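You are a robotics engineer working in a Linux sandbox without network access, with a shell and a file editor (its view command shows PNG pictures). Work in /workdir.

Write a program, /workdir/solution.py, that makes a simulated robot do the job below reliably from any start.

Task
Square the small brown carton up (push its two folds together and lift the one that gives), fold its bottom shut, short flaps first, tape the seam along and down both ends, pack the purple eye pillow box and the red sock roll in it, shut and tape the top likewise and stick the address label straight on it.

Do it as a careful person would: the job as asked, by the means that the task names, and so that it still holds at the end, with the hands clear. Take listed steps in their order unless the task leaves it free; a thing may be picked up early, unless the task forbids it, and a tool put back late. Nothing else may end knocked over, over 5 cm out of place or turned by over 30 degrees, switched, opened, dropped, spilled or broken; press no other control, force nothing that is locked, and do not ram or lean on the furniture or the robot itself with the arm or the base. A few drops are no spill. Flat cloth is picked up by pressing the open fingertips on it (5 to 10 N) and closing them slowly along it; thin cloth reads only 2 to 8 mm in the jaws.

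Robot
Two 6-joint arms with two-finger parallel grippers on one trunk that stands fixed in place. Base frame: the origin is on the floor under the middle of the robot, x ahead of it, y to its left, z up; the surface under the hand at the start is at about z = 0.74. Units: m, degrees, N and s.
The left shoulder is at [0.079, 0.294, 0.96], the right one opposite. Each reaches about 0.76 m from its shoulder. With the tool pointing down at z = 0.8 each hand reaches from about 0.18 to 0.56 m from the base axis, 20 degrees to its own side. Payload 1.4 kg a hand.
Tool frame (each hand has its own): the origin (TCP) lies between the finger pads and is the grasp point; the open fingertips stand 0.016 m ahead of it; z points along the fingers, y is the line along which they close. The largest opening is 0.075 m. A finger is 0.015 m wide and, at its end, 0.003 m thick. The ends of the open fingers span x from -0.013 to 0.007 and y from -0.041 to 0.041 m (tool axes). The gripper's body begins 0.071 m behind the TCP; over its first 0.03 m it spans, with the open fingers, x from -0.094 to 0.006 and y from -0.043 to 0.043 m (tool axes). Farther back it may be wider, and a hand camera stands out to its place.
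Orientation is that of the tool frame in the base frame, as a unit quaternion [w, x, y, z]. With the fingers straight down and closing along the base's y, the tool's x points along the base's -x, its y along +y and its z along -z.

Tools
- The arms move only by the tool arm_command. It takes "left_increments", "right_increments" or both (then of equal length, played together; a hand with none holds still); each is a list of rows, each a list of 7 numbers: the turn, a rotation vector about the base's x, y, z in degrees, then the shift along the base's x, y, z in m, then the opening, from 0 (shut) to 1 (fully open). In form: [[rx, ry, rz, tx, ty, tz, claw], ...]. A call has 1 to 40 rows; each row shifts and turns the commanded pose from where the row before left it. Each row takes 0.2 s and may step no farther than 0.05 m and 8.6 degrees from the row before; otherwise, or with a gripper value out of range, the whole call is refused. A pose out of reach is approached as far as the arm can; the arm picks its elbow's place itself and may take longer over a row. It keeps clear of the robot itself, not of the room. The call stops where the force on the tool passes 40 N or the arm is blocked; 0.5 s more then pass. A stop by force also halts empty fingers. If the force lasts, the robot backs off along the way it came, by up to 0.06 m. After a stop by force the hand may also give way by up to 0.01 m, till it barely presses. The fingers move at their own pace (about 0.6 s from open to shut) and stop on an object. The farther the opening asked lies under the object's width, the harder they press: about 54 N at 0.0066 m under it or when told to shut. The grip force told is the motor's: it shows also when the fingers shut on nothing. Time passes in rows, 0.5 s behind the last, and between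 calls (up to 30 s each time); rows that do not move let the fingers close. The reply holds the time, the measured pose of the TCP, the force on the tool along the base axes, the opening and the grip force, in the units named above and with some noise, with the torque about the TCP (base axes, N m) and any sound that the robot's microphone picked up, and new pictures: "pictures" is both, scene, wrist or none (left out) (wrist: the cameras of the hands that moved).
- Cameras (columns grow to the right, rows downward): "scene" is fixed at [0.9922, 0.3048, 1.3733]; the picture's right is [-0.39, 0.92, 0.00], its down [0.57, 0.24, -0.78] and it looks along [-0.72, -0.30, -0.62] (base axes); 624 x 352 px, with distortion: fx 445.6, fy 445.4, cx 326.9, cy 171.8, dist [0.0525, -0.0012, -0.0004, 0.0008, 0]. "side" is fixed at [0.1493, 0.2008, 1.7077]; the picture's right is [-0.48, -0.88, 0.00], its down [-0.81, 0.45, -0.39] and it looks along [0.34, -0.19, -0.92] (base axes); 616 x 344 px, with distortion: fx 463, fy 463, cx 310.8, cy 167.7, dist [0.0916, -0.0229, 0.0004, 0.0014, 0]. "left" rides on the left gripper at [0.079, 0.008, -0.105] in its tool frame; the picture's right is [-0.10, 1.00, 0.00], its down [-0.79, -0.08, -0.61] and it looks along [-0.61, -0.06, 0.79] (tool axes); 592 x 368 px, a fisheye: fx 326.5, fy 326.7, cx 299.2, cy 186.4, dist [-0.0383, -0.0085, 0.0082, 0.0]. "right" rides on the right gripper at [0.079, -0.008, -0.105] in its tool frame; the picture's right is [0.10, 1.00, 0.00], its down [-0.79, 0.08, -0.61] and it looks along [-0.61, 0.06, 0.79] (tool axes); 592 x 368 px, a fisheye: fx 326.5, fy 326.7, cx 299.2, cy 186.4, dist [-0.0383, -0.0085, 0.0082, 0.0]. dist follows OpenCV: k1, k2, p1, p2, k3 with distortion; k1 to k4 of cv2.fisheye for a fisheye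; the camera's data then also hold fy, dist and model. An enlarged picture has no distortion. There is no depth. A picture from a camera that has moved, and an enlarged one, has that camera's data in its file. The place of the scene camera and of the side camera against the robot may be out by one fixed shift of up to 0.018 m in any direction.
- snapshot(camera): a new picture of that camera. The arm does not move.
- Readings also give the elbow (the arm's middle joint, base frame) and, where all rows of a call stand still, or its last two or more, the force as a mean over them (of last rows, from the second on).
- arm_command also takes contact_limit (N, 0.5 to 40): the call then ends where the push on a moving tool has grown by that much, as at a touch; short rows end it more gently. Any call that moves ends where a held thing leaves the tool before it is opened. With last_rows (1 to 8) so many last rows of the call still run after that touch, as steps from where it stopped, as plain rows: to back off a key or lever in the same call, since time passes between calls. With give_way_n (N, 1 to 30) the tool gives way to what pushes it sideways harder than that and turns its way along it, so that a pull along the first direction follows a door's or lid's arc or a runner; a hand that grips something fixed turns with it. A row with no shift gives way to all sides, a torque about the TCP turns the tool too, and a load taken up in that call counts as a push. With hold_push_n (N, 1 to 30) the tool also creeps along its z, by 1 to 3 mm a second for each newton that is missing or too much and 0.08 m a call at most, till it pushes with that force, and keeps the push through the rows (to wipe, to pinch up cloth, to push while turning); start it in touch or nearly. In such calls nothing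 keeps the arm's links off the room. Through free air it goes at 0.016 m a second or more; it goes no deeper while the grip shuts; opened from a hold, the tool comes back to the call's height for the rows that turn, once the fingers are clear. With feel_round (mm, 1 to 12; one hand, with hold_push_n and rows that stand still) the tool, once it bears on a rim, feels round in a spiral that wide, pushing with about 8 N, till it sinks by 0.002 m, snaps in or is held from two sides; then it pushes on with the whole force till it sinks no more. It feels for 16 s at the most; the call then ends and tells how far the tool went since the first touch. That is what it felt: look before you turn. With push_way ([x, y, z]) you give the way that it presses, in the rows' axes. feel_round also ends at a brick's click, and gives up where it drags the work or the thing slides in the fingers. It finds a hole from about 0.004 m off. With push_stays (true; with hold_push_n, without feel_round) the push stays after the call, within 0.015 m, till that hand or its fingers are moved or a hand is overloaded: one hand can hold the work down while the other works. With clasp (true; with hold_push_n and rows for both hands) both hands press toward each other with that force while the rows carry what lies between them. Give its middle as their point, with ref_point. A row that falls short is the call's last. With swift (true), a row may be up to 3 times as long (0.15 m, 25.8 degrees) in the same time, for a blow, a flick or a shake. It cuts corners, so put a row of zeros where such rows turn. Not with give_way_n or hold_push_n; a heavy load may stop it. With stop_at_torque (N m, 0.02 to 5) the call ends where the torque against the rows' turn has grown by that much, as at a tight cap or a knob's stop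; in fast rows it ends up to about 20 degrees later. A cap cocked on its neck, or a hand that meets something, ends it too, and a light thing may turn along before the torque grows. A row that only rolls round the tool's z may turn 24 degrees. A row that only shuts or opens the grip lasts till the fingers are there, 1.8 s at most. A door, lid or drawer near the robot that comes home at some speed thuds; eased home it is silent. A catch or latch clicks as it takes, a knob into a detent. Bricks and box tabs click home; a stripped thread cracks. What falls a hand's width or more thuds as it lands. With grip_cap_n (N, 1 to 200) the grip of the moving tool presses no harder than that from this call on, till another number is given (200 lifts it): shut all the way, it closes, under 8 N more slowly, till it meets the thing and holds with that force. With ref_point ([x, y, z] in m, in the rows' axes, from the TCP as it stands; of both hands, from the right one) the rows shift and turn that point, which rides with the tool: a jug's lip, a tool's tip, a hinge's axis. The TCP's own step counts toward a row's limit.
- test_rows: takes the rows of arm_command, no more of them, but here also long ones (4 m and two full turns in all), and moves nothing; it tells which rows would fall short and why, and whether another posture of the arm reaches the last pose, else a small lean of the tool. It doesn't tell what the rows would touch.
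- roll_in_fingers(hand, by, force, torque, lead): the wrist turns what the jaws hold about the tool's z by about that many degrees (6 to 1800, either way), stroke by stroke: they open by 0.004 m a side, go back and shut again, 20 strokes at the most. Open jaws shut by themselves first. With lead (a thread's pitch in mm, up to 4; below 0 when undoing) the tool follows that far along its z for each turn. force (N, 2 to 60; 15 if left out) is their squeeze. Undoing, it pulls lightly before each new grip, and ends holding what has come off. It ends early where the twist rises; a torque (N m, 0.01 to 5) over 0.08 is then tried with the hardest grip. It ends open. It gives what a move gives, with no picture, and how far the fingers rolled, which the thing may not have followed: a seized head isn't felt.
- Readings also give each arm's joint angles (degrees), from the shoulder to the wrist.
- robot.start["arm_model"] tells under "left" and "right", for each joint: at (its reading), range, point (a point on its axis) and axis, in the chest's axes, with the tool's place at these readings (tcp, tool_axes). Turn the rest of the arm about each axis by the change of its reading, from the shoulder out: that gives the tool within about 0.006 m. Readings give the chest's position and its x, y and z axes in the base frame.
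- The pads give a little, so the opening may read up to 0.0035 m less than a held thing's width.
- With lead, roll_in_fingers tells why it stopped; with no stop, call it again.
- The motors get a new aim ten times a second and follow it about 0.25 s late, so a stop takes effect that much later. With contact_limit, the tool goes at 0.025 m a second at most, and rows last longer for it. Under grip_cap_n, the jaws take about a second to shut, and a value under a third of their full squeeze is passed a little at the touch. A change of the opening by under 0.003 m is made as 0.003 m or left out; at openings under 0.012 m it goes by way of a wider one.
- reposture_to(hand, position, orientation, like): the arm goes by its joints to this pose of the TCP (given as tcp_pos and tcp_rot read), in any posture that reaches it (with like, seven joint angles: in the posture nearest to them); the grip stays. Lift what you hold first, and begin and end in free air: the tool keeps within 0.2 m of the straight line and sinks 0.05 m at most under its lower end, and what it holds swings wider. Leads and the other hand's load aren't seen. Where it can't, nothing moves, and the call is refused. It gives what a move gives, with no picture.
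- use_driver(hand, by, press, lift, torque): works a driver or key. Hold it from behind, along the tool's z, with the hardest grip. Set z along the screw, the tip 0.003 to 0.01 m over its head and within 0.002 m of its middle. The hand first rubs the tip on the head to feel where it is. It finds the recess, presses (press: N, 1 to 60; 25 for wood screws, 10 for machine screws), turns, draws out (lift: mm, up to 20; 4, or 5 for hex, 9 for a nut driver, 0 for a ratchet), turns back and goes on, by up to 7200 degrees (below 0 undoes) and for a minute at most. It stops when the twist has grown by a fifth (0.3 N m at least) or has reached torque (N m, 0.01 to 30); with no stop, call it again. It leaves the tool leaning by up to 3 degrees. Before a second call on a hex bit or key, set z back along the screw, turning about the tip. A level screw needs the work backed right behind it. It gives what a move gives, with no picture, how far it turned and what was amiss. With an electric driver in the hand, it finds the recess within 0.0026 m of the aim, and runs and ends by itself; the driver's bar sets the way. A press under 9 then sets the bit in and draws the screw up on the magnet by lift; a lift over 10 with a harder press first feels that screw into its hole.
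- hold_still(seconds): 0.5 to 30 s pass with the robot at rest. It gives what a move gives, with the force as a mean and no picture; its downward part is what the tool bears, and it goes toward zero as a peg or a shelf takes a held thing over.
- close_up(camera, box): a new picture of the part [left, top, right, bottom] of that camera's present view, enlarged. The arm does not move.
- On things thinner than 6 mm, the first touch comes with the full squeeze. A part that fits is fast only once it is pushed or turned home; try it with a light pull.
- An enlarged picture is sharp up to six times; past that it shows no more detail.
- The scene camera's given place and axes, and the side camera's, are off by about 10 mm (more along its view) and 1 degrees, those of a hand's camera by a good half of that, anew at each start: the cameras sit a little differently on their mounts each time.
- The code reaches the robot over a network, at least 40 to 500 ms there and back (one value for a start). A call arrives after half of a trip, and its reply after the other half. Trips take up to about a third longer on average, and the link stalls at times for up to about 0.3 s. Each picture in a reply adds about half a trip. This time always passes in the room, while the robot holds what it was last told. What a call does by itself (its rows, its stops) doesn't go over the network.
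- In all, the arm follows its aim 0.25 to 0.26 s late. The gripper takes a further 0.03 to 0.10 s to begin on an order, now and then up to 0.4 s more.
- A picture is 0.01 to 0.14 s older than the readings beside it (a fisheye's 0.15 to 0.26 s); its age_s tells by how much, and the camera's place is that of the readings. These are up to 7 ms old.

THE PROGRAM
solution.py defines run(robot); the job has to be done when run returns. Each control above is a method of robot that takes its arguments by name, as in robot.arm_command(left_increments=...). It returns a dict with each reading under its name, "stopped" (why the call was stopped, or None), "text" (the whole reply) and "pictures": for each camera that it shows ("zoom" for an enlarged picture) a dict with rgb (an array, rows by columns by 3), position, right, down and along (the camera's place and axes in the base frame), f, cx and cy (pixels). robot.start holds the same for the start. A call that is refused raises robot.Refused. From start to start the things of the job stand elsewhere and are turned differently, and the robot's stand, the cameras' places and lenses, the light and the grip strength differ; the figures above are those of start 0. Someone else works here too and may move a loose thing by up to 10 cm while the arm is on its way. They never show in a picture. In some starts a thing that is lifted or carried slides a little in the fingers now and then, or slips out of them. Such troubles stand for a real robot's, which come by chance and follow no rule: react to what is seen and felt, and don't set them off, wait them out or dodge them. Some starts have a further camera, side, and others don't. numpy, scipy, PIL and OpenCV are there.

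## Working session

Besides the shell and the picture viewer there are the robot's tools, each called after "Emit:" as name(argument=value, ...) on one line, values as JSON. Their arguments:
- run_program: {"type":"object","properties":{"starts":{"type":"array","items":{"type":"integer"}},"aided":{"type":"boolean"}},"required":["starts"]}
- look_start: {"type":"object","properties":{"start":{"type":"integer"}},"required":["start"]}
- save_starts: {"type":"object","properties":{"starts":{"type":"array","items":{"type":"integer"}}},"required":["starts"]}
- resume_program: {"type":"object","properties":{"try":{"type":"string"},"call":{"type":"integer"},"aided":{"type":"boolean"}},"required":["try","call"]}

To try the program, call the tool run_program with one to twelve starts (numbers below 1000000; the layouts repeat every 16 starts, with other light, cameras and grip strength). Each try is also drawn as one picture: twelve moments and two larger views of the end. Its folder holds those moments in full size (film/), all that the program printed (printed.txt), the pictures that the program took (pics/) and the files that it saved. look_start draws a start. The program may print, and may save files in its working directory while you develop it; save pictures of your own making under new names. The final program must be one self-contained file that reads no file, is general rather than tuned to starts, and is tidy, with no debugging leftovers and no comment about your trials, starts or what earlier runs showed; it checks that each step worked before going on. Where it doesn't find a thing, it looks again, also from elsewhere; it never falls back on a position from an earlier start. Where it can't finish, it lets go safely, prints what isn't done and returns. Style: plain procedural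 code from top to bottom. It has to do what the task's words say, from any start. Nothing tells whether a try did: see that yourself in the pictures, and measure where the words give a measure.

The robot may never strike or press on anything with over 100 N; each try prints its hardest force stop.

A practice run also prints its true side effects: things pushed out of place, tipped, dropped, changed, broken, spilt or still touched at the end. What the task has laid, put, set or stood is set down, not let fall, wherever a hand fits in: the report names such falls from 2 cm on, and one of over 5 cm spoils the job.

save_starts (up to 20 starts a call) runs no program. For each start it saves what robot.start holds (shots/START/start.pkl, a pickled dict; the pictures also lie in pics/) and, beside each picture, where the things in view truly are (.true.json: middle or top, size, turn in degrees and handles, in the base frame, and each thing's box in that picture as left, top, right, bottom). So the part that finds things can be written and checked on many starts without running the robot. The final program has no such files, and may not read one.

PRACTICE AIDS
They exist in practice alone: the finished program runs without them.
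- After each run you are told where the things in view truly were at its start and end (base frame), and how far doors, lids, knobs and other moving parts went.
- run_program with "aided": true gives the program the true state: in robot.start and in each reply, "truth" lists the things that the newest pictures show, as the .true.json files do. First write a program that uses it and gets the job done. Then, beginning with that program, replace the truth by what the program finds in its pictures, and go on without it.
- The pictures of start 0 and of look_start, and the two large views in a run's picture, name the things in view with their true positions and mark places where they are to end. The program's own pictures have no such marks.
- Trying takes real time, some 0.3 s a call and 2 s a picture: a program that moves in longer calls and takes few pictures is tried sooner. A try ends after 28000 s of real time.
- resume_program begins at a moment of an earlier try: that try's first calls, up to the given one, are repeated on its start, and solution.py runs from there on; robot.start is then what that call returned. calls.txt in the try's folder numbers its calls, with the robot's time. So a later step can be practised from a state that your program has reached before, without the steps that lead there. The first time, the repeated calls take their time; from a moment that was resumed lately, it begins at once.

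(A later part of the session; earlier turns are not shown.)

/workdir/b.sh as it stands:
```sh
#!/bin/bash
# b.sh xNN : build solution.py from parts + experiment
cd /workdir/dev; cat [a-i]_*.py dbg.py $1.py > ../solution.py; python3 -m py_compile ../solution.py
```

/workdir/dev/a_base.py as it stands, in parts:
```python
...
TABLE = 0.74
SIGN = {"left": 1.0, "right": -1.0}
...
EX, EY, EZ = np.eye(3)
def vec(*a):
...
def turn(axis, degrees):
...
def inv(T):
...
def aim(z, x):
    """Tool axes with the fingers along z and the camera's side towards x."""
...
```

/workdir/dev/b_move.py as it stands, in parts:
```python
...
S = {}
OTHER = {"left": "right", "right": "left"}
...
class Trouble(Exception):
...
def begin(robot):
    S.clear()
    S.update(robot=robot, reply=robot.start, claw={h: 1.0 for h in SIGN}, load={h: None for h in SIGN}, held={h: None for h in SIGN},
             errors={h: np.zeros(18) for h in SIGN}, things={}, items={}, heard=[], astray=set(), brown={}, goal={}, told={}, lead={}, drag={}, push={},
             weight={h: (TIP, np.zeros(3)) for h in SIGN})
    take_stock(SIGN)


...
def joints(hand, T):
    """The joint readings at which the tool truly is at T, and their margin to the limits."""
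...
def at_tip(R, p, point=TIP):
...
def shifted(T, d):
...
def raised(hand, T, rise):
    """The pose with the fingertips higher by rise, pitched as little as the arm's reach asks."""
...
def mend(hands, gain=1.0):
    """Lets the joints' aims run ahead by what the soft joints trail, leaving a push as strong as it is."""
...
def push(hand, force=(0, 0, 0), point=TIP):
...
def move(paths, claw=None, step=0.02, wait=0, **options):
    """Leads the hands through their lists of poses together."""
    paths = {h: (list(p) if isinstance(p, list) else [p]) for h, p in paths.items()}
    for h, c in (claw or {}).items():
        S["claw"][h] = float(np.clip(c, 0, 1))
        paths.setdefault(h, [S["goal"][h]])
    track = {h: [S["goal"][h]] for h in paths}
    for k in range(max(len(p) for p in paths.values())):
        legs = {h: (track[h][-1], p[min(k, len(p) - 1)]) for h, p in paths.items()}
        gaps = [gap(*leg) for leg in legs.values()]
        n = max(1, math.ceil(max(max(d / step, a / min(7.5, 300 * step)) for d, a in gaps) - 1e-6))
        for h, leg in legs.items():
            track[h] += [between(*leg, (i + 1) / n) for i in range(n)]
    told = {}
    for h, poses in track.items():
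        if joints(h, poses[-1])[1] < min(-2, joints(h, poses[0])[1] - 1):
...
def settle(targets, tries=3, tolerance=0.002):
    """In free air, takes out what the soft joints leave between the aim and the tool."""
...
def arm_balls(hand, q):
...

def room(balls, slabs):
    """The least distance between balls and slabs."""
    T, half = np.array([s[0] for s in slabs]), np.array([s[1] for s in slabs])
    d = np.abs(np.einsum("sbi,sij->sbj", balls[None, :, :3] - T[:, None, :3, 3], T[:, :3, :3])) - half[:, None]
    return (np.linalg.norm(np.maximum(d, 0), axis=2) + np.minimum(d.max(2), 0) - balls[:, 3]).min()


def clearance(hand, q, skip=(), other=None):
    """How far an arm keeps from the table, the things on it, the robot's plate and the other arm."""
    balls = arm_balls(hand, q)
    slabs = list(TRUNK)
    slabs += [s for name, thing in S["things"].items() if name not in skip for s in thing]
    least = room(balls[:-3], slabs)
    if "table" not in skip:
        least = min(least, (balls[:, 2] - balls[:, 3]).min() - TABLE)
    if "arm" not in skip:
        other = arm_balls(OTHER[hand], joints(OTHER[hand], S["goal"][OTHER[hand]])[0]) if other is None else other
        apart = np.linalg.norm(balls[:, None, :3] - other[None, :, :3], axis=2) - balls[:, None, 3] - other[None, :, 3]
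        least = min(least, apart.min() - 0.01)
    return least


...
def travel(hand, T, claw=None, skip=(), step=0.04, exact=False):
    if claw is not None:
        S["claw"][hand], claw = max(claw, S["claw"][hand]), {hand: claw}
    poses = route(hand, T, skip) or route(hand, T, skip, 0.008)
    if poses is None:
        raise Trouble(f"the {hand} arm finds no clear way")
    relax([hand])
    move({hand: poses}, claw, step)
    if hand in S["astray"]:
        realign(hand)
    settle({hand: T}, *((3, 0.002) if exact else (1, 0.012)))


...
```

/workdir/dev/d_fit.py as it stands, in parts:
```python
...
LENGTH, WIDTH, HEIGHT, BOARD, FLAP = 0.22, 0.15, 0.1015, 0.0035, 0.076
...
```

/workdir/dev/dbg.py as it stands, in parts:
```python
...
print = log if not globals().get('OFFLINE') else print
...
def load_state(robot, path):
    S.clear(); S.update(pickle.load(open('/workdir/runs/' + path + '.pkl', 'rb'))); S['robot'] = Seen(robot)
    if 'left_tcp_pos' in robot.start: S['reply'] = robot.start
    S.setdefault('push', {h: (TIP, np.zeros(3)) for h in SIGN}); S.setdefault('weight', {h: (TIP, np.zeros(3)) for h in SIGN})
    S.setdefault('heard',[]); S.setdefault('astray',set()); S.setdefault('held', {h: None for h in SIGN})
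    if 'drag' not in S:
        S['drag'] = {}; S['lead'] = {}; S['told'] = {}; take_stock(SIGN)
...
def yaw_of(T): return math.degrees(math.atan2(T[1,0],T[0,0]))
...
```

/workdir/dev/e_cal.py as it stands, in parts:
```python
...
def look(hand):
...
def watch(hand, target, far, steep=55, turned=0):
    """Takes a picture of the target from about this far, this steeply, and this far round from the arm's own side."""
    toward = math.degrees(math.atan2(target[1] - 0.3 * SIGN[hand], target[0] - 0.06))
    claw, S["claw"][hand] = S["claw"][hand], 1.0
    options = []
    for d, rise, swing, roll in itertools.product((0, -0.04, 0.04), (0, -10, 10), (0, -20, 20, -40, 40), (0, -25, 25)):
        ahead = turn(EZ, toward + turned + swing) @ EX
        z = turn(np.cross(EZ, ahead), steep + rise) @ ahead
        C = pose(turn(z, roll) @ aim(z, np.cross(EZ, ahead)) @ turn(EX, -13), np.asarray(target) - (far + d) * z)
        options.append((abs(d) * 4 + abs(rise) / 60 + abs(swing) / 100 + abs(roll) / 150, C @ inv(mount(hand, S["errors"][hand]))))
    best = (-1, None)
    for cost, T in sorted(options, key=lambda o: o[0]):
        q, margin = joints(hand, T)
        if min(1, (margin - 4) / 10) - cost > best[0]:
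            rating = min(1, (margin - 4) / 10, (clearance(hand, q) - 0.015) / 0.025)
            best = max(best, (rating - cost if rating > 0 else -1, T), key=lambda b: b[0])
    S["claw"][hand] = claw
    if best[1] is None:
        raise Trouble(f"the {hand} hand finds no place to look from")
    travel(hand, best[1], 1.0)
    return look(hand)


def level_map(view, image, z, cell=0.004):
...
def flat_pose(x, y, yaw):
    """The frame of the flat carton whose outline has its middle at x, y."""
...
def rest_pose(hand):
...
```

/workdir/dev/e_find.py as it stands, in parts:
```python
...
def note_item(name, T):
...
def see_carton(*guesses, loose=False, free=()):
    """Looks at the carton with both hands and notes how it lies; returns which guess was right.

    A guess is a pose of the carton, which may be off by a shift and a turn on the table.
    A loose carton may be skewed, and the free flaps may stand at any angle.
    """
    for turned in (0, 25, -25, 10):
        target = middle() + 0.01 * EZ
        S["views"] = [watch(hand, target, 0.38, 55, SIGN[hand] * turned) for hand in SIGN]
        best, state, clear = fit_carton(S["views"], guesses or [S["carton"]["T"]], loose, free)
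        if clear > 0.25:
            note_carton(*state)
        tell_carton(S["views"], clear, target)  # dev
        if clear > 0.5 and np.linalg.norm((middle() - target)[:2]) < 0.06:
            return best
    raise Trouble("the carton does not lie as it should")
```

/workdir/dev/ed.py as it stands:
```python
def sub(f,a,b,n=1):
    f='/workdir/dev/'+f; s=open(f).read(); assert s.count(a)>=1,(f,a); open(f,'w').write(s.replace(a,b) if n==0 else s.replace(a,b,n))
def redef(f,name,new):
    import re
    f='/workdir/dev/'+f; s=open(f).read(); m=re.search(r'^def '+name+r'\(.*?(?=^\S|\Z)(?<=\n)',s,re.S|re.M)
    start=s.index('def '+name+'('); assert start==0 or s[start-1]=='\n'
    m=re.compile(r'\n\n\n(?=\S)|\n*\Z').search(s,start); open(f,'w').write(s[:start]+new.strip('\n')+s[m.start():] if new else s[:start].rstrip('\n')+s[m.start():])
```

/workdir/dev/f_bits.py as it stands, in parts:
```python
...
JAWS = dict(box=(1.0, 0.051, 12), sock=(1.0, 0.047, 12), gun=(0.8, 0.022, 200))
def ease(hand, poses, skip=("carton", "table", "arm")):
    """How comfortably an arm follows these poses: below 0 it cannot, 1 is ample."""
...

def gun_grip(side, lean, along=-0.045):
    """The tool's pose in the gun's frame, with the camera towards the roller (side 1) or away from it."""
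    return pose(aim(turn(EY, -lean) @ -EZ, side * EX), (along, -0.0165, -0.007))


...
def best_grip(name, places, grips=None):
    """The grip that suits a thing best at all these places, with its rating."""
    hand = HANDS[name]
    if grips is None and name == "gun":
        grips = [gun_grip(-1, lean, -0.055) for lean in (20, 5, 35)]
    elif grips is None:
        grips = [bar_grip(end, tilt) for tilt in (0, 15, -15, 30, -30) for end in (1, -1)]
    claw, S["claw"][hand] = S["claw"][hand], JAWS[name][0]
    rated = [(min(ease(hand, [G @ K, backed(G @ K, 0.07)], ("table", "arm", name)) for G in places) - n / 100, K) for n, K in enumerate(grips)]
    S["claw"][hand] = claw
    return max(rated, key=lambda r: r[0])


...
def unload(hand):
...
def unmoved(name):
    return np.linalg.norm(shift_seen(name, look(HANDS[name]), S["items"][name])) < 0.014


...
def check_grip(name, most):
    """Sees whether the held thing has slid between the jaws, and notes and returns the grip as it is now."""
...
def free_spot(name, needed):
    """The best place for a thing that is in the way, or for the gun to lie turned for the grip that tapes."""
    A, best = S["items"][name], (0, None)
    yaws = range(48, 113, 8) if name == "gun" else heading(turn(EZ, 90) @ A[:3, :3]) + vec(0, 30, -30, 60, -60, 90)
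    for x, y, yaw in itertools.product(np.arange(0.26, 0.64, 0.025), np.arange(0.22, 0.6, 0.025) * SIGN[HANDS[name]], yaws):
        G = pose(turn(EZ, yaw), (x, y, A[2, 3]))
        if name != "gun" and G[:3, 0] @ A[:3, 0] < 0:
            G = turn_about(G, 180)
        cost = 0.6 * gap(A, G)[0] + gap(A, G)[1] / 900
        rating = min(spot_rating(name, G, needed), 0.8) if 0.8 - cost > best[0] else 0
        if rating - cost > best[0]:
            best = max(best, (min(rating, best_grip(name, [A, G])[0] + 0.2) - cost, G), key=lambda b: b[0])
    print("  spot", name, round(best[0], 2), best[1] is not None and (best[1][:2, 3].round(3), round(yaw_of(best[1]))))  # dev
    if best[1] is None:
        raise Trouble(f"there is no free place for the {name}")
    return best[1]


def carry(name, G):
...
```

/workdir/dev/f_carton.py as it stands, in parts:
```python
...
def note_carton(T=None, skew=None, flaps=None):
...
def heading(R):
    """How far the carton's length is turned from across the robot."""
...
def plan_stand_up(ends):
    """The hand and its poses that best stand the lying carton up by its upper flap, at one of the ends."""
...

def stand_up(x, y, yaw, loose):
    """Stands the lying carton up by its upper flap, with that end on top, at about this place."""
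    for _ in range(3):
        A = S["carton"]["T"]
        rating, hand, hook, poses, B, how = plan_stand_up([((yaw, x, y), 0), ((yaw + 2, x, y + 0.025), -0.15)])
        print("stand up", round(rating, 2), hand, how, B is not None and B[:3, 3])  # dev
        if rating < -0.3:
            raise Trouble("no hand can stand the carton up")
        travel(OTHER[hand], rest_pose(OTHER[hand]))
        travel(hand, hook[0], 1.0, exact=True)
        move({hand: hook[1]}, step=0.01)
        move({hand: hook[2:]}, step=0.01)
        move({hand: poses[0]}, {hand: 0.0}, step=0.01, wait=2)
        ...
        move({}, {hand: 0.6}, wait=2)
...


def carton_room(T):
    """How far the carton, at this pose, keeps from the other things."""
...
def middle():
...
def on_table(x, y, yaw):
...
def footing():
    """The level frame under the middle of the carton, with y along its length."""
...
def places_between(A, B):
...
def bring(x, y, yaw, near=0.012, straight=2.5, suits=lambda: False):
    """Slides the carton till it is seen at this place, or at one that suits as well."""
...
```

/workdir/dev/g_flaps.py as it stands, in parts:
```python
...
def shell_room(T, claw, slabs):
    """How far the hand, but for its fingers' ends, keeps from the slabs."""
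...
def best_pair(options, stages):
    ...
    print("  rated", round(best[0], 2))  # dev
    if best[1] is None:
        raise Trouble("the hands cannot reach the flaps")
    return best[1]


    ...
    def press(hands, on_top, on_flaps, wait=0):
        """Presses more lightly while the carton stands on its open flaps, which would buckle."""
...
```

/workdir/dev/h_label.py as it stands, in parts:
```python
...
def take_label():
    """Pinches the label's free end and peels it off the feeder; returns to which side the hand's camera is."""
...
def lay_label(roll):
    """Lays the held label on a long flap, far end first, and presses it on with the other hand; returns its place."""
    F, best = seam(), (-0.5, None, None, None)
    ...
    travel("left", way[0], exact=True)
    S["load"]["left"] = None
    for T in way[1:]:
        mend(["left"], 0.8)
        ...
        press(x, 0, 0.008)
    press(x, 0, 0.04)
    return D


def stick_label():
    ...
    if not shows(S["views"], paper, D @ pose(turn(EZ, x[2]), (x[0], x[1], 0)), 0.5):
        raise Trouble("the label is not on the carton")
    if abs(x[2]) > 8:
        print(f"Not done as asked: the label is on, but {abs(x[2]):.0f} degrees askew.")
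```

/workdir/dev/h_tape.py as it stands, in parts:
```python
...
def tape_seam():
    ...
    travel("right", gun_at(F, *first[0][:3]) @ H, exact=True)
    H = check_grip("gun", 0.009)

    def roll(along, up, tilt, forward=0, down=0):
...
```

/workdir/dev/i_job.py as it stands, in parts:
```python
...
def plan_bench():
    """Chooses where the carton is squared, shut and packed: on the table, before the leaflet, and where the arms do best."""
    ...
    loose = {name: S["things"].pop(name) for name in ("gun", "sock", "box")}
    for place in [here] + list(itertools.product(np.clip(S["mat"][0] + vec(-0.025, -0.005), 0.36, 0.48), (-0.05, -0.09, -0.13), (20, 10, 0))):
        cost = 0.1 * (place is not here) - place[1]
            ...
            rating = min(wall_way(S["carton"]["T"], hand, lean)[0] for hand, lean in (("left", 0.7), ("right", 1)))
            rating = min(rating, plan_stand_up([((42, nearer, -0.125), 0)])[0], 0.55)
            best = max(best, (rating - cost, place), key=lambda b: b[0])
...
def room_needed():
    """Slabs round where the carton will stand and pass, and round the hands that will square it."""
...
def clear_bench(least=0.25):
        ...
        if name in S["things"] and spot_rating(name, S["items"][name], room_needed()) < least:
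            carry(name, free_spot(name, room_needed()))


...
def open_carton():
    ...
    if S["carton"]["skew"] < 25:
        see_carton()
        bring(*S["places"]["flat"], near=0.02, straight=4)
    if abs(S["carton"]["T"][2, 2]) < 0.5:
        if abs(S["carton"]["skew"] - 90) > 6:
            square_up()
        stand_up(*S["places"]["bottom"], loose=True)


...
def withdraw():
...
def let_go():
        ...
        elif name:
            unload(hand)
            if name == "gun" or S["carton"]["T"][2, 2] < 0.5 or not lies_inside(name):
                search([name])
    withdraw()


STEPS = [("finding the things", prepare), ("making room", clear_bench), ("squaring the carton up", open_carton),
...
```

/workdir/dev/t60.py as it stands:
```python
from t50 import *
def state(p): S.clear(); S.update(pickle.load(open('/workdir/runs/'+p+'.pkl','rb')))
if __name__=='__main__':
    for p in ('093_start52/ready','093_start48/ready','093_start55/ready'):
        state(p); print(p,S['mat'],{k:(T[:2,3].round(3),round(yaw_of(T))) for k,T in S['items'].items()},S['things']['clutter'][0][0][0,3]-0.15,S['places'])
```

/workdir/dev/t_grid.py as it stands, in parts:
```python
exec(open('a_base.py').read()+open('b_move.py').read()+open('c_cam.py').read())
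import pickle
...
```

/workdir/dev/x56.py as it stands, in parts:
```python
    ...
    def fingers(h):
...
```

```bash
cd /workdir/dev; cat > /tmp/e1.py <<'E'
from ed import *
# 1
sub('b_move.py','heard=[], astray=set(), ','heard=[], astray=set(), looking=set(), ')
sub('b_move.py','''    track = {h: [S["goal"][h]] for h in paths}
''','''    S["looking"] -= set(paths)
    track = {h: [S["goal"][h]] for h in paths}
''')
sub('b_move.py','''def room(balls, slabs):''','''def arm_at(hand, T):
    return arm_balls(hand, joints(hand, T)[0])


def apart(a, b):
    """The least distance between two sets of balls."""
    return (np.linalg.norm(a[:, None, :3] - b[None, :, :3], axis=2) - a[:, None, 3] - b[None, :, 3]).min()


def room(balls, slabs):''')
redef('g_flaps.py','apart','')
sub('b_move.py','''        other = arm_balls(OTHER[hand], joints(OTHER[hand], S["goal"][OTHER[hand]])[0]) if other is None else other
        apart = np.linalg.norm(balls[:, None, :3] - other[None, :, :3], axis=2) - balls[:, None, 3] - other[None, :, 3]
        least = min(least, apart.min() - 0.01)
''','''        least = min(least, apart(balls, arm_at(OTHER[hand], S["goal"][OTHER[hand]]) if other is None else other) - 0.02)
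''')
sub('b_move.py','''    other = arm_balls(OTHER[hand], joints(OTHER[hand], S["goal"][OTHER[hand]])[0])
''','''    other = arm_at(OTHER[hand], S["goal"][OTHER[hand]])
''')
sub('b_move.py','''    if claw is not None:
        S["claw"][hand], claw = max''','''    """Takes the hand to T through free air; the other one, if it has only been looking, makes way."""
    other = OTHER[hand]
    if other in S["looking"] and apart(arm_at(hand, T), arm_at(other, S["goal"][other])) < 0.045:
        S["looking"].clear()
        travel(other, rest_pose(other))
    if claw is not None:
        S["claw"][hand], claw = max''')
sub('e_cal.py','''    travel(hand, best[1], 1.0)
    return look(hand)
''','''    travel(hand, best[1], 1.0)
    S["looking"].add(hand)
    return look(hand)
''')
import re
for f in ('g_flaps.py','h_tape.py','h_label.py','i_job.py','h_pack.py','f_carton.py','f_bits.py','e_cal.py','e_find.py'):
    p='/workdir/dev/'+f; s=open(p).read()
    s2=re.sub(r'arm_balls\((\w+|"\w+"), joints\(\1, ((?:[^()]|\((?:[^()]|\([^()]*\))*\))*)\)\[0\]\)',r'arm_at(\1, \2)',s); open(p,'w').write(s2)
# 2
sub('e_find.py','''        S["views"] = [watch(hand, target, 0.38, 55, SIGN[hand] * turned) for hand in SIGN]
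''','''        try:
            S["views"] = [watch(hand, target, 0.38, 55, SIGN[hand] * turned) for hand in SIGN]
        except Trouble:
            withdraw()
            continue
''')
# 3
redef('f_carton.py','slide','''
def slide_way(hand, places, flat):
    """A fingertip's poses as the carton goes through these places, with one clear of it before and after; the hand may turn meanwhile."""
    s = SIGN[hand]

    def finger(place, how, off=0.0):
        lean, forward, roll = how
        z = vec(forward, -s * lean, -1)
        if flat:
            return place @ at_tip(turn(z, roll) @ aim(z, -EX), (0, s * 0.11, 0.011 + off), vec(0, 0, 0.016))
        spot = (0, s * (LENGTH / 2 + BOARD + off), middle()[2] - TABLE + HEIGHT / 2 - 0.03)
        return place @ at_tip(turn(z, roll) @ aim(z, -s * EY), spot, vec(0.005, 0, 0.015))

    def rate(poses):
        return min(ease(hand, poses), 0.7)

    hows = np.array(list(itertools.product((0, 0.2) if flat else (0.25, 0.45, 0.7, 1.0), (-0.3, 0, 0.3, 0.6), range(-60, 61, 20))))
    first, last = (np.array([rate([finger(P, how, off) for off in (0, 0.018)]) for how in hows]) for P in (places[0], places[-1]))
    worth = hows[:, 0] / 20 - np.abs(hows[:, 1:]) @ (1 / 20, 1 / 400)
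    worth = worth[:, None] + worth - np.abs(hows[:, None] - hows) @ (0.3, 0.2, 1 / 300)
    best = (-0.3, None)
    for k in np.argsort(-(np.minimum.outer(first, last) + worth), axis=None)[:25]:
        i, j = divmod(k, len(hows))
        way = [finger(P, how) for P, how in zip(places, np.linspace(hows[i], hows[j], len(places)))]
        way = [finger(places[0], hows[i], 0.018)] + way + [finger(places[-1], hows[j], 0.018)]
        best = max(best, (rate(way[::2] + way[-1:]) + worth[i, j] + 0.2, way, hows[i], hows[j]), key=lambda b: b[0])
    print("  slide", hand, round(best[0] - 0.2, 2), *best[2:])  # dev
    return best[1]


def slide(x, y, yaw):
    """Slides the carton to this place: if it is flat with the fingertips on it, else with a clasp on its short walls.

    It goes the last part of the way along its length, which lines it up between the fingers.
    """
    flat, taped, A, B = S["carton"]["skew"] < 25, S["carton"]["flaps"][0] > 89, footing(), on_table(x, y, yaw)
    corner = shifted(B, math.copysign(0.03 * (not flat), (A - B)[:3, 3] @ B[:3, 1]) * B[:3, 1])
    places = places_between(A, corner) + places_between(corner, B)[1:]
    claws, S["claw"] = S["claw"], dict(left=0.0, right=0.0)
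    ways, S["claw"] = {hand: slide_way(hand, places, flat) for hand in SIGN}, claws
    if None in ways.values():
        raise Trouble("the hands cannot slide the carton")
    for hand, way in ways.items():
        travel(hand, raised(hand, way[0], 0.04), 0.0)
    move({hand: way[0] for hand, way in ways.items()})
    settle({hand: way[0] for hand, way in ways.items()})
    move({hand: way[1] for hand, way in ways.items()}, step=0.008)
    for k, T in enumerate(places + places[-1:]):
        for hand, s in SIGN.items():
            push(hand, -(7.5 if taped else 4.5) * (EZ if flat else s * T[:3, 1]))
        mend(SIGN, 0.7 * (k > 0))
        move({hand: way[min(k, len(places) - 1) + 1] for hand, way in ways.items()}, step=0.01)
    for hand in SIGN:
        push(hand)
    move({hand: way[-2:] for hand, way in ways.items()}, step=0.008)
    move({hand: raised(hand, way[-1], 0.04) for hand, way in ways.items()})
    note_carton(places[-1] @ inv(places[0]) @ S["carton"]["T"])
''')
# 4
sub('f_bits.py','''    if best[1] is None:
        raise Trouble(f"there is no free place for the {name}")
    return best[1]
''','''    return best[1]
''')
sub('f_bits.py','''or for the gun to lie turned for the grip that tapes."""''','''or for the gun to lie turned for the grip that tapes; or None."""''')
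sub('i_job.py','''            carry(name, free_spot(name, room_needed()))
''','''            place = free_spot(name, room_needed())
            if place is not None:
                carry(name, place)
''')
# 5
sub('f_bits.py','''    unload(hand)
    move({hand: T}, wait=1)
    move({}, {hand: JAWS[name][0]}, wait=3, grip_cap_n=200)
    note_item(name, G)
''','''    unload(hand)
    note_item(name, G)
    move({hand: T}, wait=1)
    settle({hand: T}, 1, 0.003)
    move({}, {hand: JAWS[name][0]}, wait=3, grip_cap_n=200)
''')
sub('f_bits.py','''def gun_grip(side, lean, along=-0.045):''','''def gun_grip(side, lean, along=-0.045, deep=0.007):''')
sub('f_bits.py','(along, -0.0165, -0.007))','(along, -0.0165, -deep))')
sub('f_bits.py','gun_grip(-1, lean, -0.055)','gun_grip(-1, lean, -0.055, 0.004)')
sub('f_bits.py','''S["items"][name])) < 0.014''','''S["items"][name]) * (0.55 if name == "gun" else 1, 1, 1)) < 0.014''')
# 6
sub('h_tape.py','''    H = check_grip("gun", 0.009)
''','''    H = shifted(check_grip("gun", 0.009), 0.002 * EZ - S["first shift"])
''')
# 8
sub('h_label.py','''and presses it on with the other hand; returns its place."""''','''and presses it on with the other hand; notes its place."""''')
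sub('h_label.py','''    S["load"]["left"] = None
    for T in way[1:]:''','''    S["load"]["left"], S["label"] = None, inv(S["carton"]["T"]) @ D
    for T in way[1:]:''')
sub('h_label.py','''    press(x, 0, 0.04)
    return D
''','''    press(x, 0, 0.04)
    travel("right", rest_pose("right"))
''')
sub('h_label.py','''    see_carton()
    travel("right", rest_pose("right"))
    D = lay_label(take_label())
    before = S["carton"]["T"]
    see_carton()
    D = S["carton"]["T"] @ inv(before) @ D
''','''    if "label" not in S and S["load"]["left"] is None:
        see_carton()
        travel("right", rest_pose("right"))
        S["camera side"] = take_label()
    if "label" not in S:
        lay_label(S["camera side"])
    see_carton()
    D = S["carton"]["T"] @ S["label"]
''')
sub('h_label.py','''0.5):
        raise Trouble("the label is not on the carton")''','''0.5):
        del S["label"]
        raise Trouble("the label is not on the carton")''')
sub('dbg.py',"S.setdefault('heard',[]);","S.setdefault('heard',[]); S.setdefault('looking',set());")
E
PYTHONPATH=. python3 /tmp/e1.py; grep -n "arm_balls(" [a-i]_*.py | cut -c1-170; grep -n "def rest_pose" -A8 e_cal.py; cd ..; ./b.sh x50; cd dev; cat > t75.py <<'E'
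from t60 import *
import time
def tryslide(p,place):
    state(p); B=on_table(*S['places'][place]); A=footing(); flat=S['carton']['skew']<25
    corner = shifted(B, math.copysign(0.03 * (not flat), (A - B)[:3, 3] @ B[:3, 1]) * B[:3, 1])
    places = places_between(A, corner) + places_between(corner, B)[1:]; S['claw']=dict(left=0.,right=0.)
    t=time.time(); print(p,middle()[:2].round(3),round(heading(S['carton']['T'])),place); [slide_way(h,places,flat) for h in SIGN]; print('   ',round(time.time()-t,1))
tryslide('110_start91/tape1','rolling'); tryslide('110_start94/tape1','rolling'); tryslide('110_start81/trouble3','bottom'); tryslide('110_start87/trouble4','bottom'); tryslide('110_start95/trouble1','bottom'); tryslide('110_start94/shut2','top'); tryslide('110_start85/clear','flat');tryslide('110_start89/clear','flat')
E
python3 t75.py
```

```text
b_move.py:220:def arm_balls(hand, q):
b_move.py:233:    return arm_balls(hand, joints(hand, T)[0])
b_move.py:250:    balls = arm_balls(hand, q)
218:def rest_pose(hand):
219-    return links(hand, vec(-25, -25, 125, 55, 90, 0))[-1]
220-
221-
222-def calibrate(given=None):
223-    """Looks at the flat carton from many postures to learn each arm's errors; returns the carton's place."""
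224-    S["things"]["leaflet"] = [(pose(turn(EY, 18), (0.645, 0.02, 0.87)), vec(0.04, 0.35, 0.15))]
225-    S["things"]["clutter"] = [(pose(np.eye(3), (0.5, 0, TABLE)), vec(0.3, 0.8, 0.08))]
226-    views = []
110_start91/tape1 [ 0.427 -0.139] 48 rolling
  slide left -0.5
  slide right 0.66 [0.25 0.6  0.  ] [0.25 0.6  0.  ]
    0.4
110_start94/tape1 [ 0.416 -0.109] 42 rolling
  slide left 0.09 [ 1.   0.6 60. ] [ 1.   0.6 60. ]
  slide right 0.68 [0.45 0.6  0.  ] [0.45 0.6  0.  ]
    0.4
110_start81/trouble3 [ 0.495 -0.092] 60 bottom
  slide left 0.25 [  1.   -0.3 -60. ] [  1.   -0.3 -60. ]
  slide right -0.5
    0.2
110_start87/trouble4 [ 0.416 -0.125] 63 bottom
  slide left -0.07 [  1.   -0.3 -60. ] [  1.   -0.3 -60. ]
  slide right 0.42 [ 0.25  0.6  40.  ] [ 0.25  0.6  40.  ]
    0.3
110_start95/trouble1 [ 0.343 -0.131] 46 bottom
  slide left 0.13 [  1.   -0.3 -60. ] [  1.   -0.3 -60. ]
  slide right 0.7 [0.25 0.3  0.  ] [0.25 0.3  0.  ]
    0.3
110_start94/shut2 [0.433 0.014] 42 top
  slide left 0.11 [ 0.7  0.6 60. ] [ 1.   0.6 60. ]
  slide right 0.7 [0.25 0.3  0.  ] [0.25 0.3  0.  ]
    0.3
110_start85/clear [0.477 0.011] -8 flat
  slide left 0.72 [0.2 0.  0. ] [0.2 0.  0. ]
  slide right 0.69 [0.2 0.3 0. ] [0.2 0.3 0. ]
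    0.3
110_start89/clear [0.359 0.102] 0 flat
  slide left 0.72 [0.2 0.  0. ] [0.2 0.  0. ]
  slide right 0.72 [0.2 0.  0. ] [0.2 0.  0. ]
    0.3
```

```bash
cd /workdir/dev; cat > /tmp/e1.py <<'E'
from ed import *
redef('f_carton.py','slide_way','''
def slide_way(hand, places, flat):
    """A fingertip's poses as the carton goes through these places, with one clear of it before and after; the hand may turn meanwhile."""
    s = SIGN[hand]

    def finger(place, how, off=0.0):
        lean, forward, roll = how
        z = vec(forward, -s * lean, -1)
        if flat:
            return place @ at_tip(turn(z, roll) @ aim(z, -EX), (0, s * 0.11, 0.011 + off), vec(0, 0, 0.016))
        spot = (0, s * (LENGTH / 2 + BOARD + off), middle()[2] - TABLE + HEIGHT / 2 - 0.03)
        return place @ at_tip(turn(z, roll) @ aim(z, -s * EY), spot, vec(0.006 * math.cos(math.radians(roll)) - 0.001, 0, 0.015))

    def rate(poses):
        return min(ease(hand, poses), 0.7)

    hows = itertools.product((0, 0.2) if flat else (0.25, 0.45, 0.7, 1.0, 1.4), (-0.3, 0, 0.3, 0.6), range(-180, 180, 20))
    hows = np.array([how for how in hows if flat or abs(how[2]) <= 60 or shell_room(finger(places[0], how), 0, S["things"]["carton"]) > 0.001])
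    first, last = (np.array([rate([finger(P, how, off) for off in (0, 0.018)]) for how in hows]) for P in (places[0], places[-1]))
    change = (hows - hows[:, None] + 180) % 360 - 180
    worth = hows[:, 0] / 20 - np.abs(hows[:, 1:]) @ (1 / 20, 1 / 1500)
    worth = worth[:, None] + worth - np.abs(change) @ (0.3, 0.2, 1 / 300)
    best = (-0.3, None)
    for k in np.argsort(-(np.minimum.outer(first, last) + worth), axis=None)[:25]:
        i, j = divmod(k, len(hows))
        way = [finger(P, hows[i] + t * change[i, j]) for P, t in zip(places, np.linspace(0, 1, len(places)))]
        way = [finger(places[0], hows[i], 0.018)] + way + [finger(places[-1], hows[j], 0.018)]
        rating = rate(way[::2] + way[-1:])
        best = max(best, (rating + (worth[i, j] + 0.2) * (rating > -0.3), way, rating, hows[i], hows[j]), key=lambda b: b[0])
    print("  slide", hand, *[np.round(b, 2) for b in best[2:]])  # dev
    return best[1]
''')
E
PYTHONPATH=. python3 /tmp/e1.py; cd ..; ./b.sh x50; cd dev; python3 t75.py
```

```text
110_start91/tape1 [ 0.427 -0.139] 48 rolling
  slide left 0.7 [  1.4   0.  100. ] [  1.4   0.  100. ]
  slide right 0.7 [0.25 0.6  0.  ] [0.25 0.6  0.  ]
    1.4
110_start94/tape1 [ 0.416 -0.109] 42 rolling
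  slide left 0.7 [ 1.4  0.  80. ] [ 1.4  0.  80. ]
  slide right 0.7 [0.45 0.6  0.  ] [0.45 0.6  0.  ]
    1.0
110_start81/trouble3 [ 0.495 -0.092] 60 bottom
  slide left 0.7 [  1.4   0.  -80. ] [  1.4   0.  -80. ]
  slide right
    1.1
110_start87/trouble4 [ 0.416 -0.125] 63 bottom
  slide left 0.7 [   1.4    0.  -100. ] [   1.4    0.  -100. ]
  slide right 0.66 [ 0.25  0.6  40.  ] [ 0.25  0.6  40.  ]
    1.2
110_start95/trouble1 [ 0.343 -0.131] 46 bottom
  slide left 0.7 [   1.4    0.  -100. ] [   1.4    0.  -100. ]
  slide right 0.7 [0.25 0.3  0.  ] [0.25 0.3  0.  ]
    0.7
110_start94/shut2 [0.433 0.014] 42 top
  slide left 0.7 [ 1.  0. 80.] [ 1.  0. 80.]
  slide right 0.7 [0.25 0.3  0.  ] [0.25 0.3  0.  ]
    0.8
110_start85/clear [0.477 0.011] -8 flat
  slide left 0.7 [0.2 0.  0. ] [0.2 0.  0. ]
  slide right 0.7 [0.2 0.3 0. ] [0.2 0.3 0. ]
    0.4
110_start89/clear [0.359 0.102] 0 flat
  slide left 0.7 [0.2 0.  0. ] [0.2 0.  0. ]
  slide right 0.7 [0.2 0.  0. ] [0.2 0.  0. ]
    0.6
```

```bash
cd /workdir; for f in runs/{093,094,098,110}_start*/log.txt; do awk -v f=$f '/^bench/{b=$0} /^place/{m=$0; sub(/.*mat/,"",m)} /see t/{if(!d){s=$0; sub(/.*mid/,"",s); sub(/sh.*/,"",s)}} /^stand up/{if(!d){d=1; u=$3" "$4}} END{n=f; sub(/.*start/,"",n); print n%16, b, "mat",m,"->", s, u}' $f; done | sort -n | cut -c1-160
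```

```text
0 bench 0.4 [ 0.439 -0.05  20.   ] False mat  [ 0.444 -0.06 ] ->  [0.403 0.055 0.818] hd 15.1 sk 92.4  0.56 left
1 bench 0.4 [ 0.479 -0.05  20.   ] False mat  [ 0.504 -0.06 ] ->  [0.443 0.054 0.818] hd 17.6 sk 90.9  0.62 left
1 bench 0.4 [ 0.48 -0.05 20.  ] False mat  [ 0.508 -0.06 ] ->  [0.445 0.043 0.818] hd 20.8 sk 93.1  0.65 left
1 bench 0.4 [ 0.48 -0.05 20.  ] False mat  [ 0.508 -0.06 ] ->  [0.451 0.037 0.818] hd 18.2 sk 92.0  0.66 left
3 bench 0.4 [ 0.415 -0.05  10.   ] False mat  [0.44 0.04] ->  [0.388 0.083 0.818] hd 9.6 sk 91.7  0.31 left
3 bench 0.4 [ 0.415 -0.05  10.   ] False mat  [0.44 0.04] ->  [0.393 0.062 0.818] hd 6.7 sk 92.8  0.38 left
3 bench 0.4 [ 0.415 -0.05  10.   ] False mat  [0.44 0.04] ->  [0.395 0.059 0.818] hd 6.1 sk 92.7  0.37 left
4 bench 0.4 [ 0.443 -0.05  20.   ] False mat  [ 0.448 -0.06 ] ->  [0.402 0.054 0.818] hd 20.2 sk 91.8  0.57 left
5 bench 0.4 [ 0.48 -0.05 20.  ] False mat  [ 0.544 -0.004] ->  [0.448 0.056 0.818] hd 17.5 sk 91.6  0.42 left
5 bench 0.4 [ 0.48 -0.05 20.  ] False mat  [ 0.544 -0.004] ->  [0.452 0.069 0.818] hd 17.1 sk 91.6  0.33 left
5 bench 0.4 [ 0.48 -0.05 20.  ] False mat  [ 0.548 -0.004] ->  [0.453 0.046 0.818] hd 15.6 sk 91.7  0.4 left
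6 bench 0.4 [ 0.415 -0.05  10.   ] False mat  [ 0.44  -0.004] ->  [0.401 0.065 0.818] hd 8.3 sk 93.3  0.46 left
7 bench 0.4 [ 0.48 -0.05 20.  ] False mat  [0.54  0.084] ->  [0.44  0.051 0.818] hd 22.8 sk 91.1  0.54 left
7 bench 0.4 [ 0.48 -0.05 20.  ] False mat  [0.544 0.084] ->  [0.444 0.072 0.818] hd 15.4 sk 91.1  0.25 left
7 bench 0.4 [ 0.48 -0.05 20.  ] False mat  [0.544 0.084] ->  [0.446 0.05  0.818] hd 18.7 sk 92.0  0.45 left
8 bench 0.4 [ 0.439 -0.05  20.   ] False mat  [ 0.444 -0.016] ->  [0.404 0.041 0.818] hd 16.2 sk 90.6  0.56 left
8 bench 0.4 [ 0.439 -0.05  20.   ] False mat  [ 0.444 -0.016] ->  [0.405 0.047 0.818] hd 16.5 sk 92.1  0.56 left
8 bench 0.4 [ 0.443 -0.05  20.   ] False mat  [ 0.448 -0.016] ->  [0.41  0.052 0.818] hd 16.5 sk 91.9  0.56 left
9 bench 0.4 [ 0.411 -0.05  10.   ] False mat  [0.436 0.088] ->  [0.39  0.074 0.818] hd 7.9 sk 93.3  0.32 left
9 bench 0.4 [ 0.411 -0.05  10.   ] False mat  [0.436 0.088] ->  [0.392 0.07  0.818] hd 8.4 sk 91.9  0.36 left
9 bench 0.4 [ 0.415 -0.05  10.   ] False mat  [0.44  0.088] ->  [0.399 0.059 0.818] hd 9.2 sk 91.4  0.46 left
10 bench 0.4 [ 0.419 -0.05  20.   ] False mat  [ 0.444 -0.008] ->  [0.394 0.028 0.818] hd 16.5 sk 92.5  0.6 left
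10 bench 0.4 [ 0.435 -0.05  20.   ] False mat  [ 0.44  -0.008] ->  [0.406 0.039 0.818] hd 15.9 sk 92.1  0.56 left
10 bench 0.4 [ 0.435 -0.05  20.   ] False mat  [ 0.44  -0.008] ->  [0.41  0.029 0.818] hd 19.4 sk 90.5  0.57 left
11 bench 0.4 [ 0.467 -0.05  20.   ] False mat  [ 0.492 -0.016] ->  [0.436 0.049 0.818] hd 14.6 sk 92.0  0.61 left
11 bench 0.4 [ 0.471 -0.05  20.   ] False mat  [ 0.496 -0.012] ->  [0.431 0.049 0.818] hd 19.5 sk 92.7  0.63 left
11 bench 0.4 [ 0.471 -0.05  20.   ] False mat  [ 0.496 -0.012] ->  [0.435 0.051 0.818] hd 13.1 sk 91.3  0.56 left
12 bench 0.4 [ 0.475 -0.05  20.   ] False mat  [0.5  0.08] ->  [0.453 0.058 0.818] hd 17.0 sk 90.9  0.63 left
12 bench 0.45 [ 0.506  0.05  20.   ] True mat  [0.5  0.08] ->  [0.466 0.151 0.818] hd 20.1 sk 91.1  -1 None
13 bench 0.52 [ 0.426 -0.031 20.776] True mat  [ 0.452 -0.056] ->  [0.392 0.062 0.818] hd 20.4 sk 92.5  0.55 left
13 bench 0.52 [ 0.428 -0.032 20.556] True mat  [ 0.452 -0.056] ->  [0.392 0.063 0.818] hd 20.0 sk 91.7  0.56 left
14 bench 0.4 [ 0.415 -0.05  10.   ] False mat  [0.44  0.092] ->  [0.393 0.072 0.818] hd 6.9 sk 93.1  0.29 left
14 bench 0.4 [ 0.415 -0.05  10.   ] False mat  [0.44  0.092] ->  [0.397 0.071 0.818] hd 9.3 sk 92.4  0.41 left
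15 bench 0.32 [ 0.391 -0.13   0.   ] False mat  [ 0.396 -0.016] ->  [ 0.388 -0.009  0.818] hd -2.5 sk 92.5  0.0 left
15 bench 0.32 [ 0.391 -0.13   0.   ] False mat  [ 0.396 -0.016] ->  [ 0.397 -0.012  0.818] hd -2.7 sk 91.3  0.25 left
15 bench 0.32 [ 0.395 -0.13   0.   ] False mat  [ 0.4   -0.016] ->  [ 0.386 -0.016  0.818] hd -2.4 sk 88.2  0.32 left
```

```bash
cd /workdir/dev; cat > /tmp/e1.py <<'E'
from ed import *
sub('f_carton.py','''def stand_up(x, y, yaw, loose):
    """Stands the lying carton up by its upper flap, with that end on top, at about this place."""
    for _ in range(3):
        A = S["carton"]["T"]
        rating, hand, hook, poses, B, how = plan_stand_up([((yaw, x, y), 0), ((yaw + 2, x, y + 0.025), -0.15)])
''','''def lay_ready(ends):
    """Slides the lying carton to where a hand can best stand it up."""
    A, foot, rated = S["carton"]["T"], footing(), []
    for place in itertools.product(S["places"]["packing"][0] + vec(-0.02, 0.015), (-0.02, 0.03), (0, 15)):
        note_carton(on_table(*place) @ inv(foot) @ A)
        rated.append((plan_stand_up(ends)[0], place))
    note_carton(A)
    print("lay ready", max(rated))  # dev
    bring(*max(rated)[1], near=0.02, straight=5)


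def stand_up(x, y, yaw, loose):
    """Stands the lying carton up by its upper flap, with that end on top, at about this place."""
    ends = [((yaw, x, y), 0), ((yaw + 2, x, y + 0.025), -0.15)]
    for _ in range(3):
        plan = plan_stand_up(ends)
        if plan[0] < -0.1:
            lay_ready(ends)
            plan = plan_stand_up(ends)
        A, (rating, hand, hook, poses, B, how) = S["carton"]["T"], plan
''')
sub('i_job.py','''            rating = min(rating, plan_stand_up(''','''            note_carton(shifted(S["carton"]["T"], 0.025 * S["carton"]["T"][:3, 0]))
            rating = min(rating, plan_stand_up(''')
E
PYTHONPATH=. python3 /tmp/e1.py; cd ..; ./b.sh x50; cd dev; cat > t76.py <<'E'
from t60 import *
import time,glob,sys
for p in sys.argv[1:]:
    state(p+'/ready'); t=time.time(); print(p,int(p.split('start')[1])%16,np.round(S['places']['flat'],3),end=' '); plan_bench()
E
(python3 t76.py 093_start48 110_start81 110_start83 093_start52 110_start85 093_start54 110_start87 110_start88 > /tmp/a.txt &  python3 t76.py 110_start89 110_start90 110_start91 110_start92 110_start93 110_start94 110_start95 > /tmp/b.txt; wait); cat /tmp/a.txt /tmp/b.txt
```

```text
093_start48 0 [ 0.439 -0.05  20.   ] bench 0.39 [ 0.439 -0.05  20.   ] False
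110_start81 1 [ 0.48 -0.05 20.  ] bench 0.4 [ 0.48 -0.05 20.  ] False
110_start83 3 [ 0.415 -0.05  10.   ] bench 0.4 [ 0.415 -0.05  10.   ] False
093_start52 4 [ 0.443 -0.05  20.   ] bench 0.4 [ 0.443 -0.05  20.   ] False
110_start85 5 [ 0.48 -0.05 20.  ] bench 0.4 [ 0.48 -0.05 20.  ] False
093_start54 6 [ 0.415 -0.05  10.   ] bench 0.4 [ 0.415 -0.05  10.   ] False
110_start87 7 [ 0.48 -0.05 20.  ] bench 0.4 [ 0.48 -0.05 20.  ] False
110_start88 8 [ 0.439 -0.05  20.   ] bench 0.39 [ 0.439 -0.05  20.   ] False
110_start89 9 [ 0.411 -0.05  10.   ] bench 0.4 [ 0.411 -0.05  10.   ] False
110_start90 10 [ 0.419 -0.05  20.   ] bench 0.4 [ 0.439 -0.05  20.   ] False
110_start91 11 [ 0.467 -0.05  20.   ] bench 0.4 [ 0.467 -0.05  20.   ] False
110_start92 12 [ 0.506  0.05  20.   ] bench 0.47 [ 0.506  0.05  20.   ] True
110_start93 13 [ 0.428 -0.032 20.556] bench 0.52 [ 0.428 -0.032 20.556] True
110_start94 14 [ 0.415 -0.05  10.   ] bench 0.4 [ 0.415 -0.05  10.   ] False
110_start95 15 [ 0.391 -0.13   0.   ] bench 0.24 [ 0.391 -0.09   0.   ] False
```

```bash
cd /workdir/dev; cat > t77.py <<'E'
from t60 import *
import sys
state('110_start95/clear'); print(S['places'],S['things']['leaflet'][0][0][:3,3],yaw_of(S['things']['leaflet'][0][0]))
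yaw=float(sys.argv[1])
for x in (0.37,0.385,0.40):
    out=[]
    for y in (-0.04,-0.015,0.01,0.035):
        T=flat_pose(0,0,yaw); note_carton(T,90); T=shifted(T,(x-middle()[0],y-middle()[1],0)); note_carton(T,90)
        X,Y,W=S['places']['bottom']; p=plan_stand_up([((W,X,Y),0),((W+2,X,Y+0.025),-0.15)]); out.append((round(p[0],2),p[5] and p[5][3],round(carton_room(T),3)))
    print(yaw,x,*[tuple(float(v or 0) for v in o) for o in out])
E
(python3 t77.py -2 > /tmp/a.txt & python3 t77.py 8 > /tmp/b.txt; wait); cat /tmp/a.txt /tmp/b.txt
```

```text
{'bottom': (np.float64(0.41100000000000003), -0.125, 42), 'rolling': (np.float64(0.41100000000000003), -0.03, 0), 'packing': (np.float64(0.41100000000000003), 0.01, 42), 'top': (0.425, -0.135, 39), 'flat': (np.float64(0.391), -0.13, 0)} [0.631 0.034 0.873] 0.0
-2.0 0.37 (0.05, 34.0, 0.07) (0.04, 34.0, 0.07) (0.04, 34.0, 0.07) (0.03, 34.0, 0.061)
-2.0 0.385 (0.38, 34.0, 0.055) (0.48, 34.0, 0.055) (0.34, 34.0, 0.055) (0.15, 34.0, 0.055)
-2.0 0.4 (0.29, 26.0, 0.04) (0.3, 26.0, 0.04) (0.07, 26.0, 0.04) (-1.0, 0.0, 0.04)
{'bottom': (np.float64(0.41100000000000003), -0.125, 42), 'rolling': (np.float64(0.41100000000000003), -0.03, 0), 'packing': (np.float64(0.41100000000000003), 0.01, 42), 'top': (0.425, -0.135, 39), 'flat': (np.float64(0.391), -0.13, 0)} [0.631 0.034 0.873] 0.0
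8.0 0.37 (-0.04, 34.0, 0.059) (-0.05, 34.0, 0.059) (-0.05, 34.0, 0.059) (-0.06, 34.0, 0.059)
8.0 0.385 (-0.04, 26.0, 0.044) (-0.04, 26.0, 0.044) (-0.05, 26.0, 0.044) (-0.05, 26.0, 0.044)
8.0 0.4 (0.43, 26.0, 0.029) (0.42, 26.0, 0.029) (0.42, 26.0, 0.029) (0.41, 26.0, 0.029)
```

```bash
cd /workdir/dev; cat > /tmp/e1.py <<'E'
from ed import *
sub('i_job.py','''            note_carton(shifted(S["carton"]["T"], 0.025 * S["carton"]["T"][:3, 0]))
''','')
sub('i_job.py','''for place in [here] + list(''','''for place in [here] * (here[1] < -0.02) + list(''')
E
PYTHONPATH=. python3 /tmp/e1.py; sed -i 's/\[here\] \* (here\[1\] < -0.02)/[here] * int(here[1] < -0.02)/' i_job.py; cd ..; cat dev/x50.py; ./b.sh x50; echo STOP=6 >> solution.py
```

```text
TAGS='ready clear stood shut1 tape1 turned box sock shut2 tape2 label back'.split()
RUN=None; LAST='back'; STOP=7; FROM=None
_run,_begin=run,begin
def staged(tag,step):
    def f():
        stage(tag,step)
        if tag in ('tape1','tape2','label','sock'):
            Image.fromarray(np.hstack([v['pic']['rgb'] for v in S['views']]+([S['far']] if 'tape' in tag else []))).save(f'z_{tag}.png')
    return f
def begin(robot):
    if RUN:
        load_state(robot,RUN+'/'+STATE); S['n0']=N0; S['nt']=0; S.setdefault('home',S['items']['gun'])
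        if STATE.startswith('trouble'): let_go()
    else: _begin(Seen(robot))
@guarded
def run(robot):
    first=TAGS.index(FROM) if FROM else TAGS.index(dict(long='shut1').get(STATE,STATE))+1 if RUN else 0
    STEPS[:]=[(what,staged(tag,step)) for tag,(what,step) in list(zip(TAGS,STEPS))[first:TAGS.index(LAST)+1]]
    _run(robot)
```

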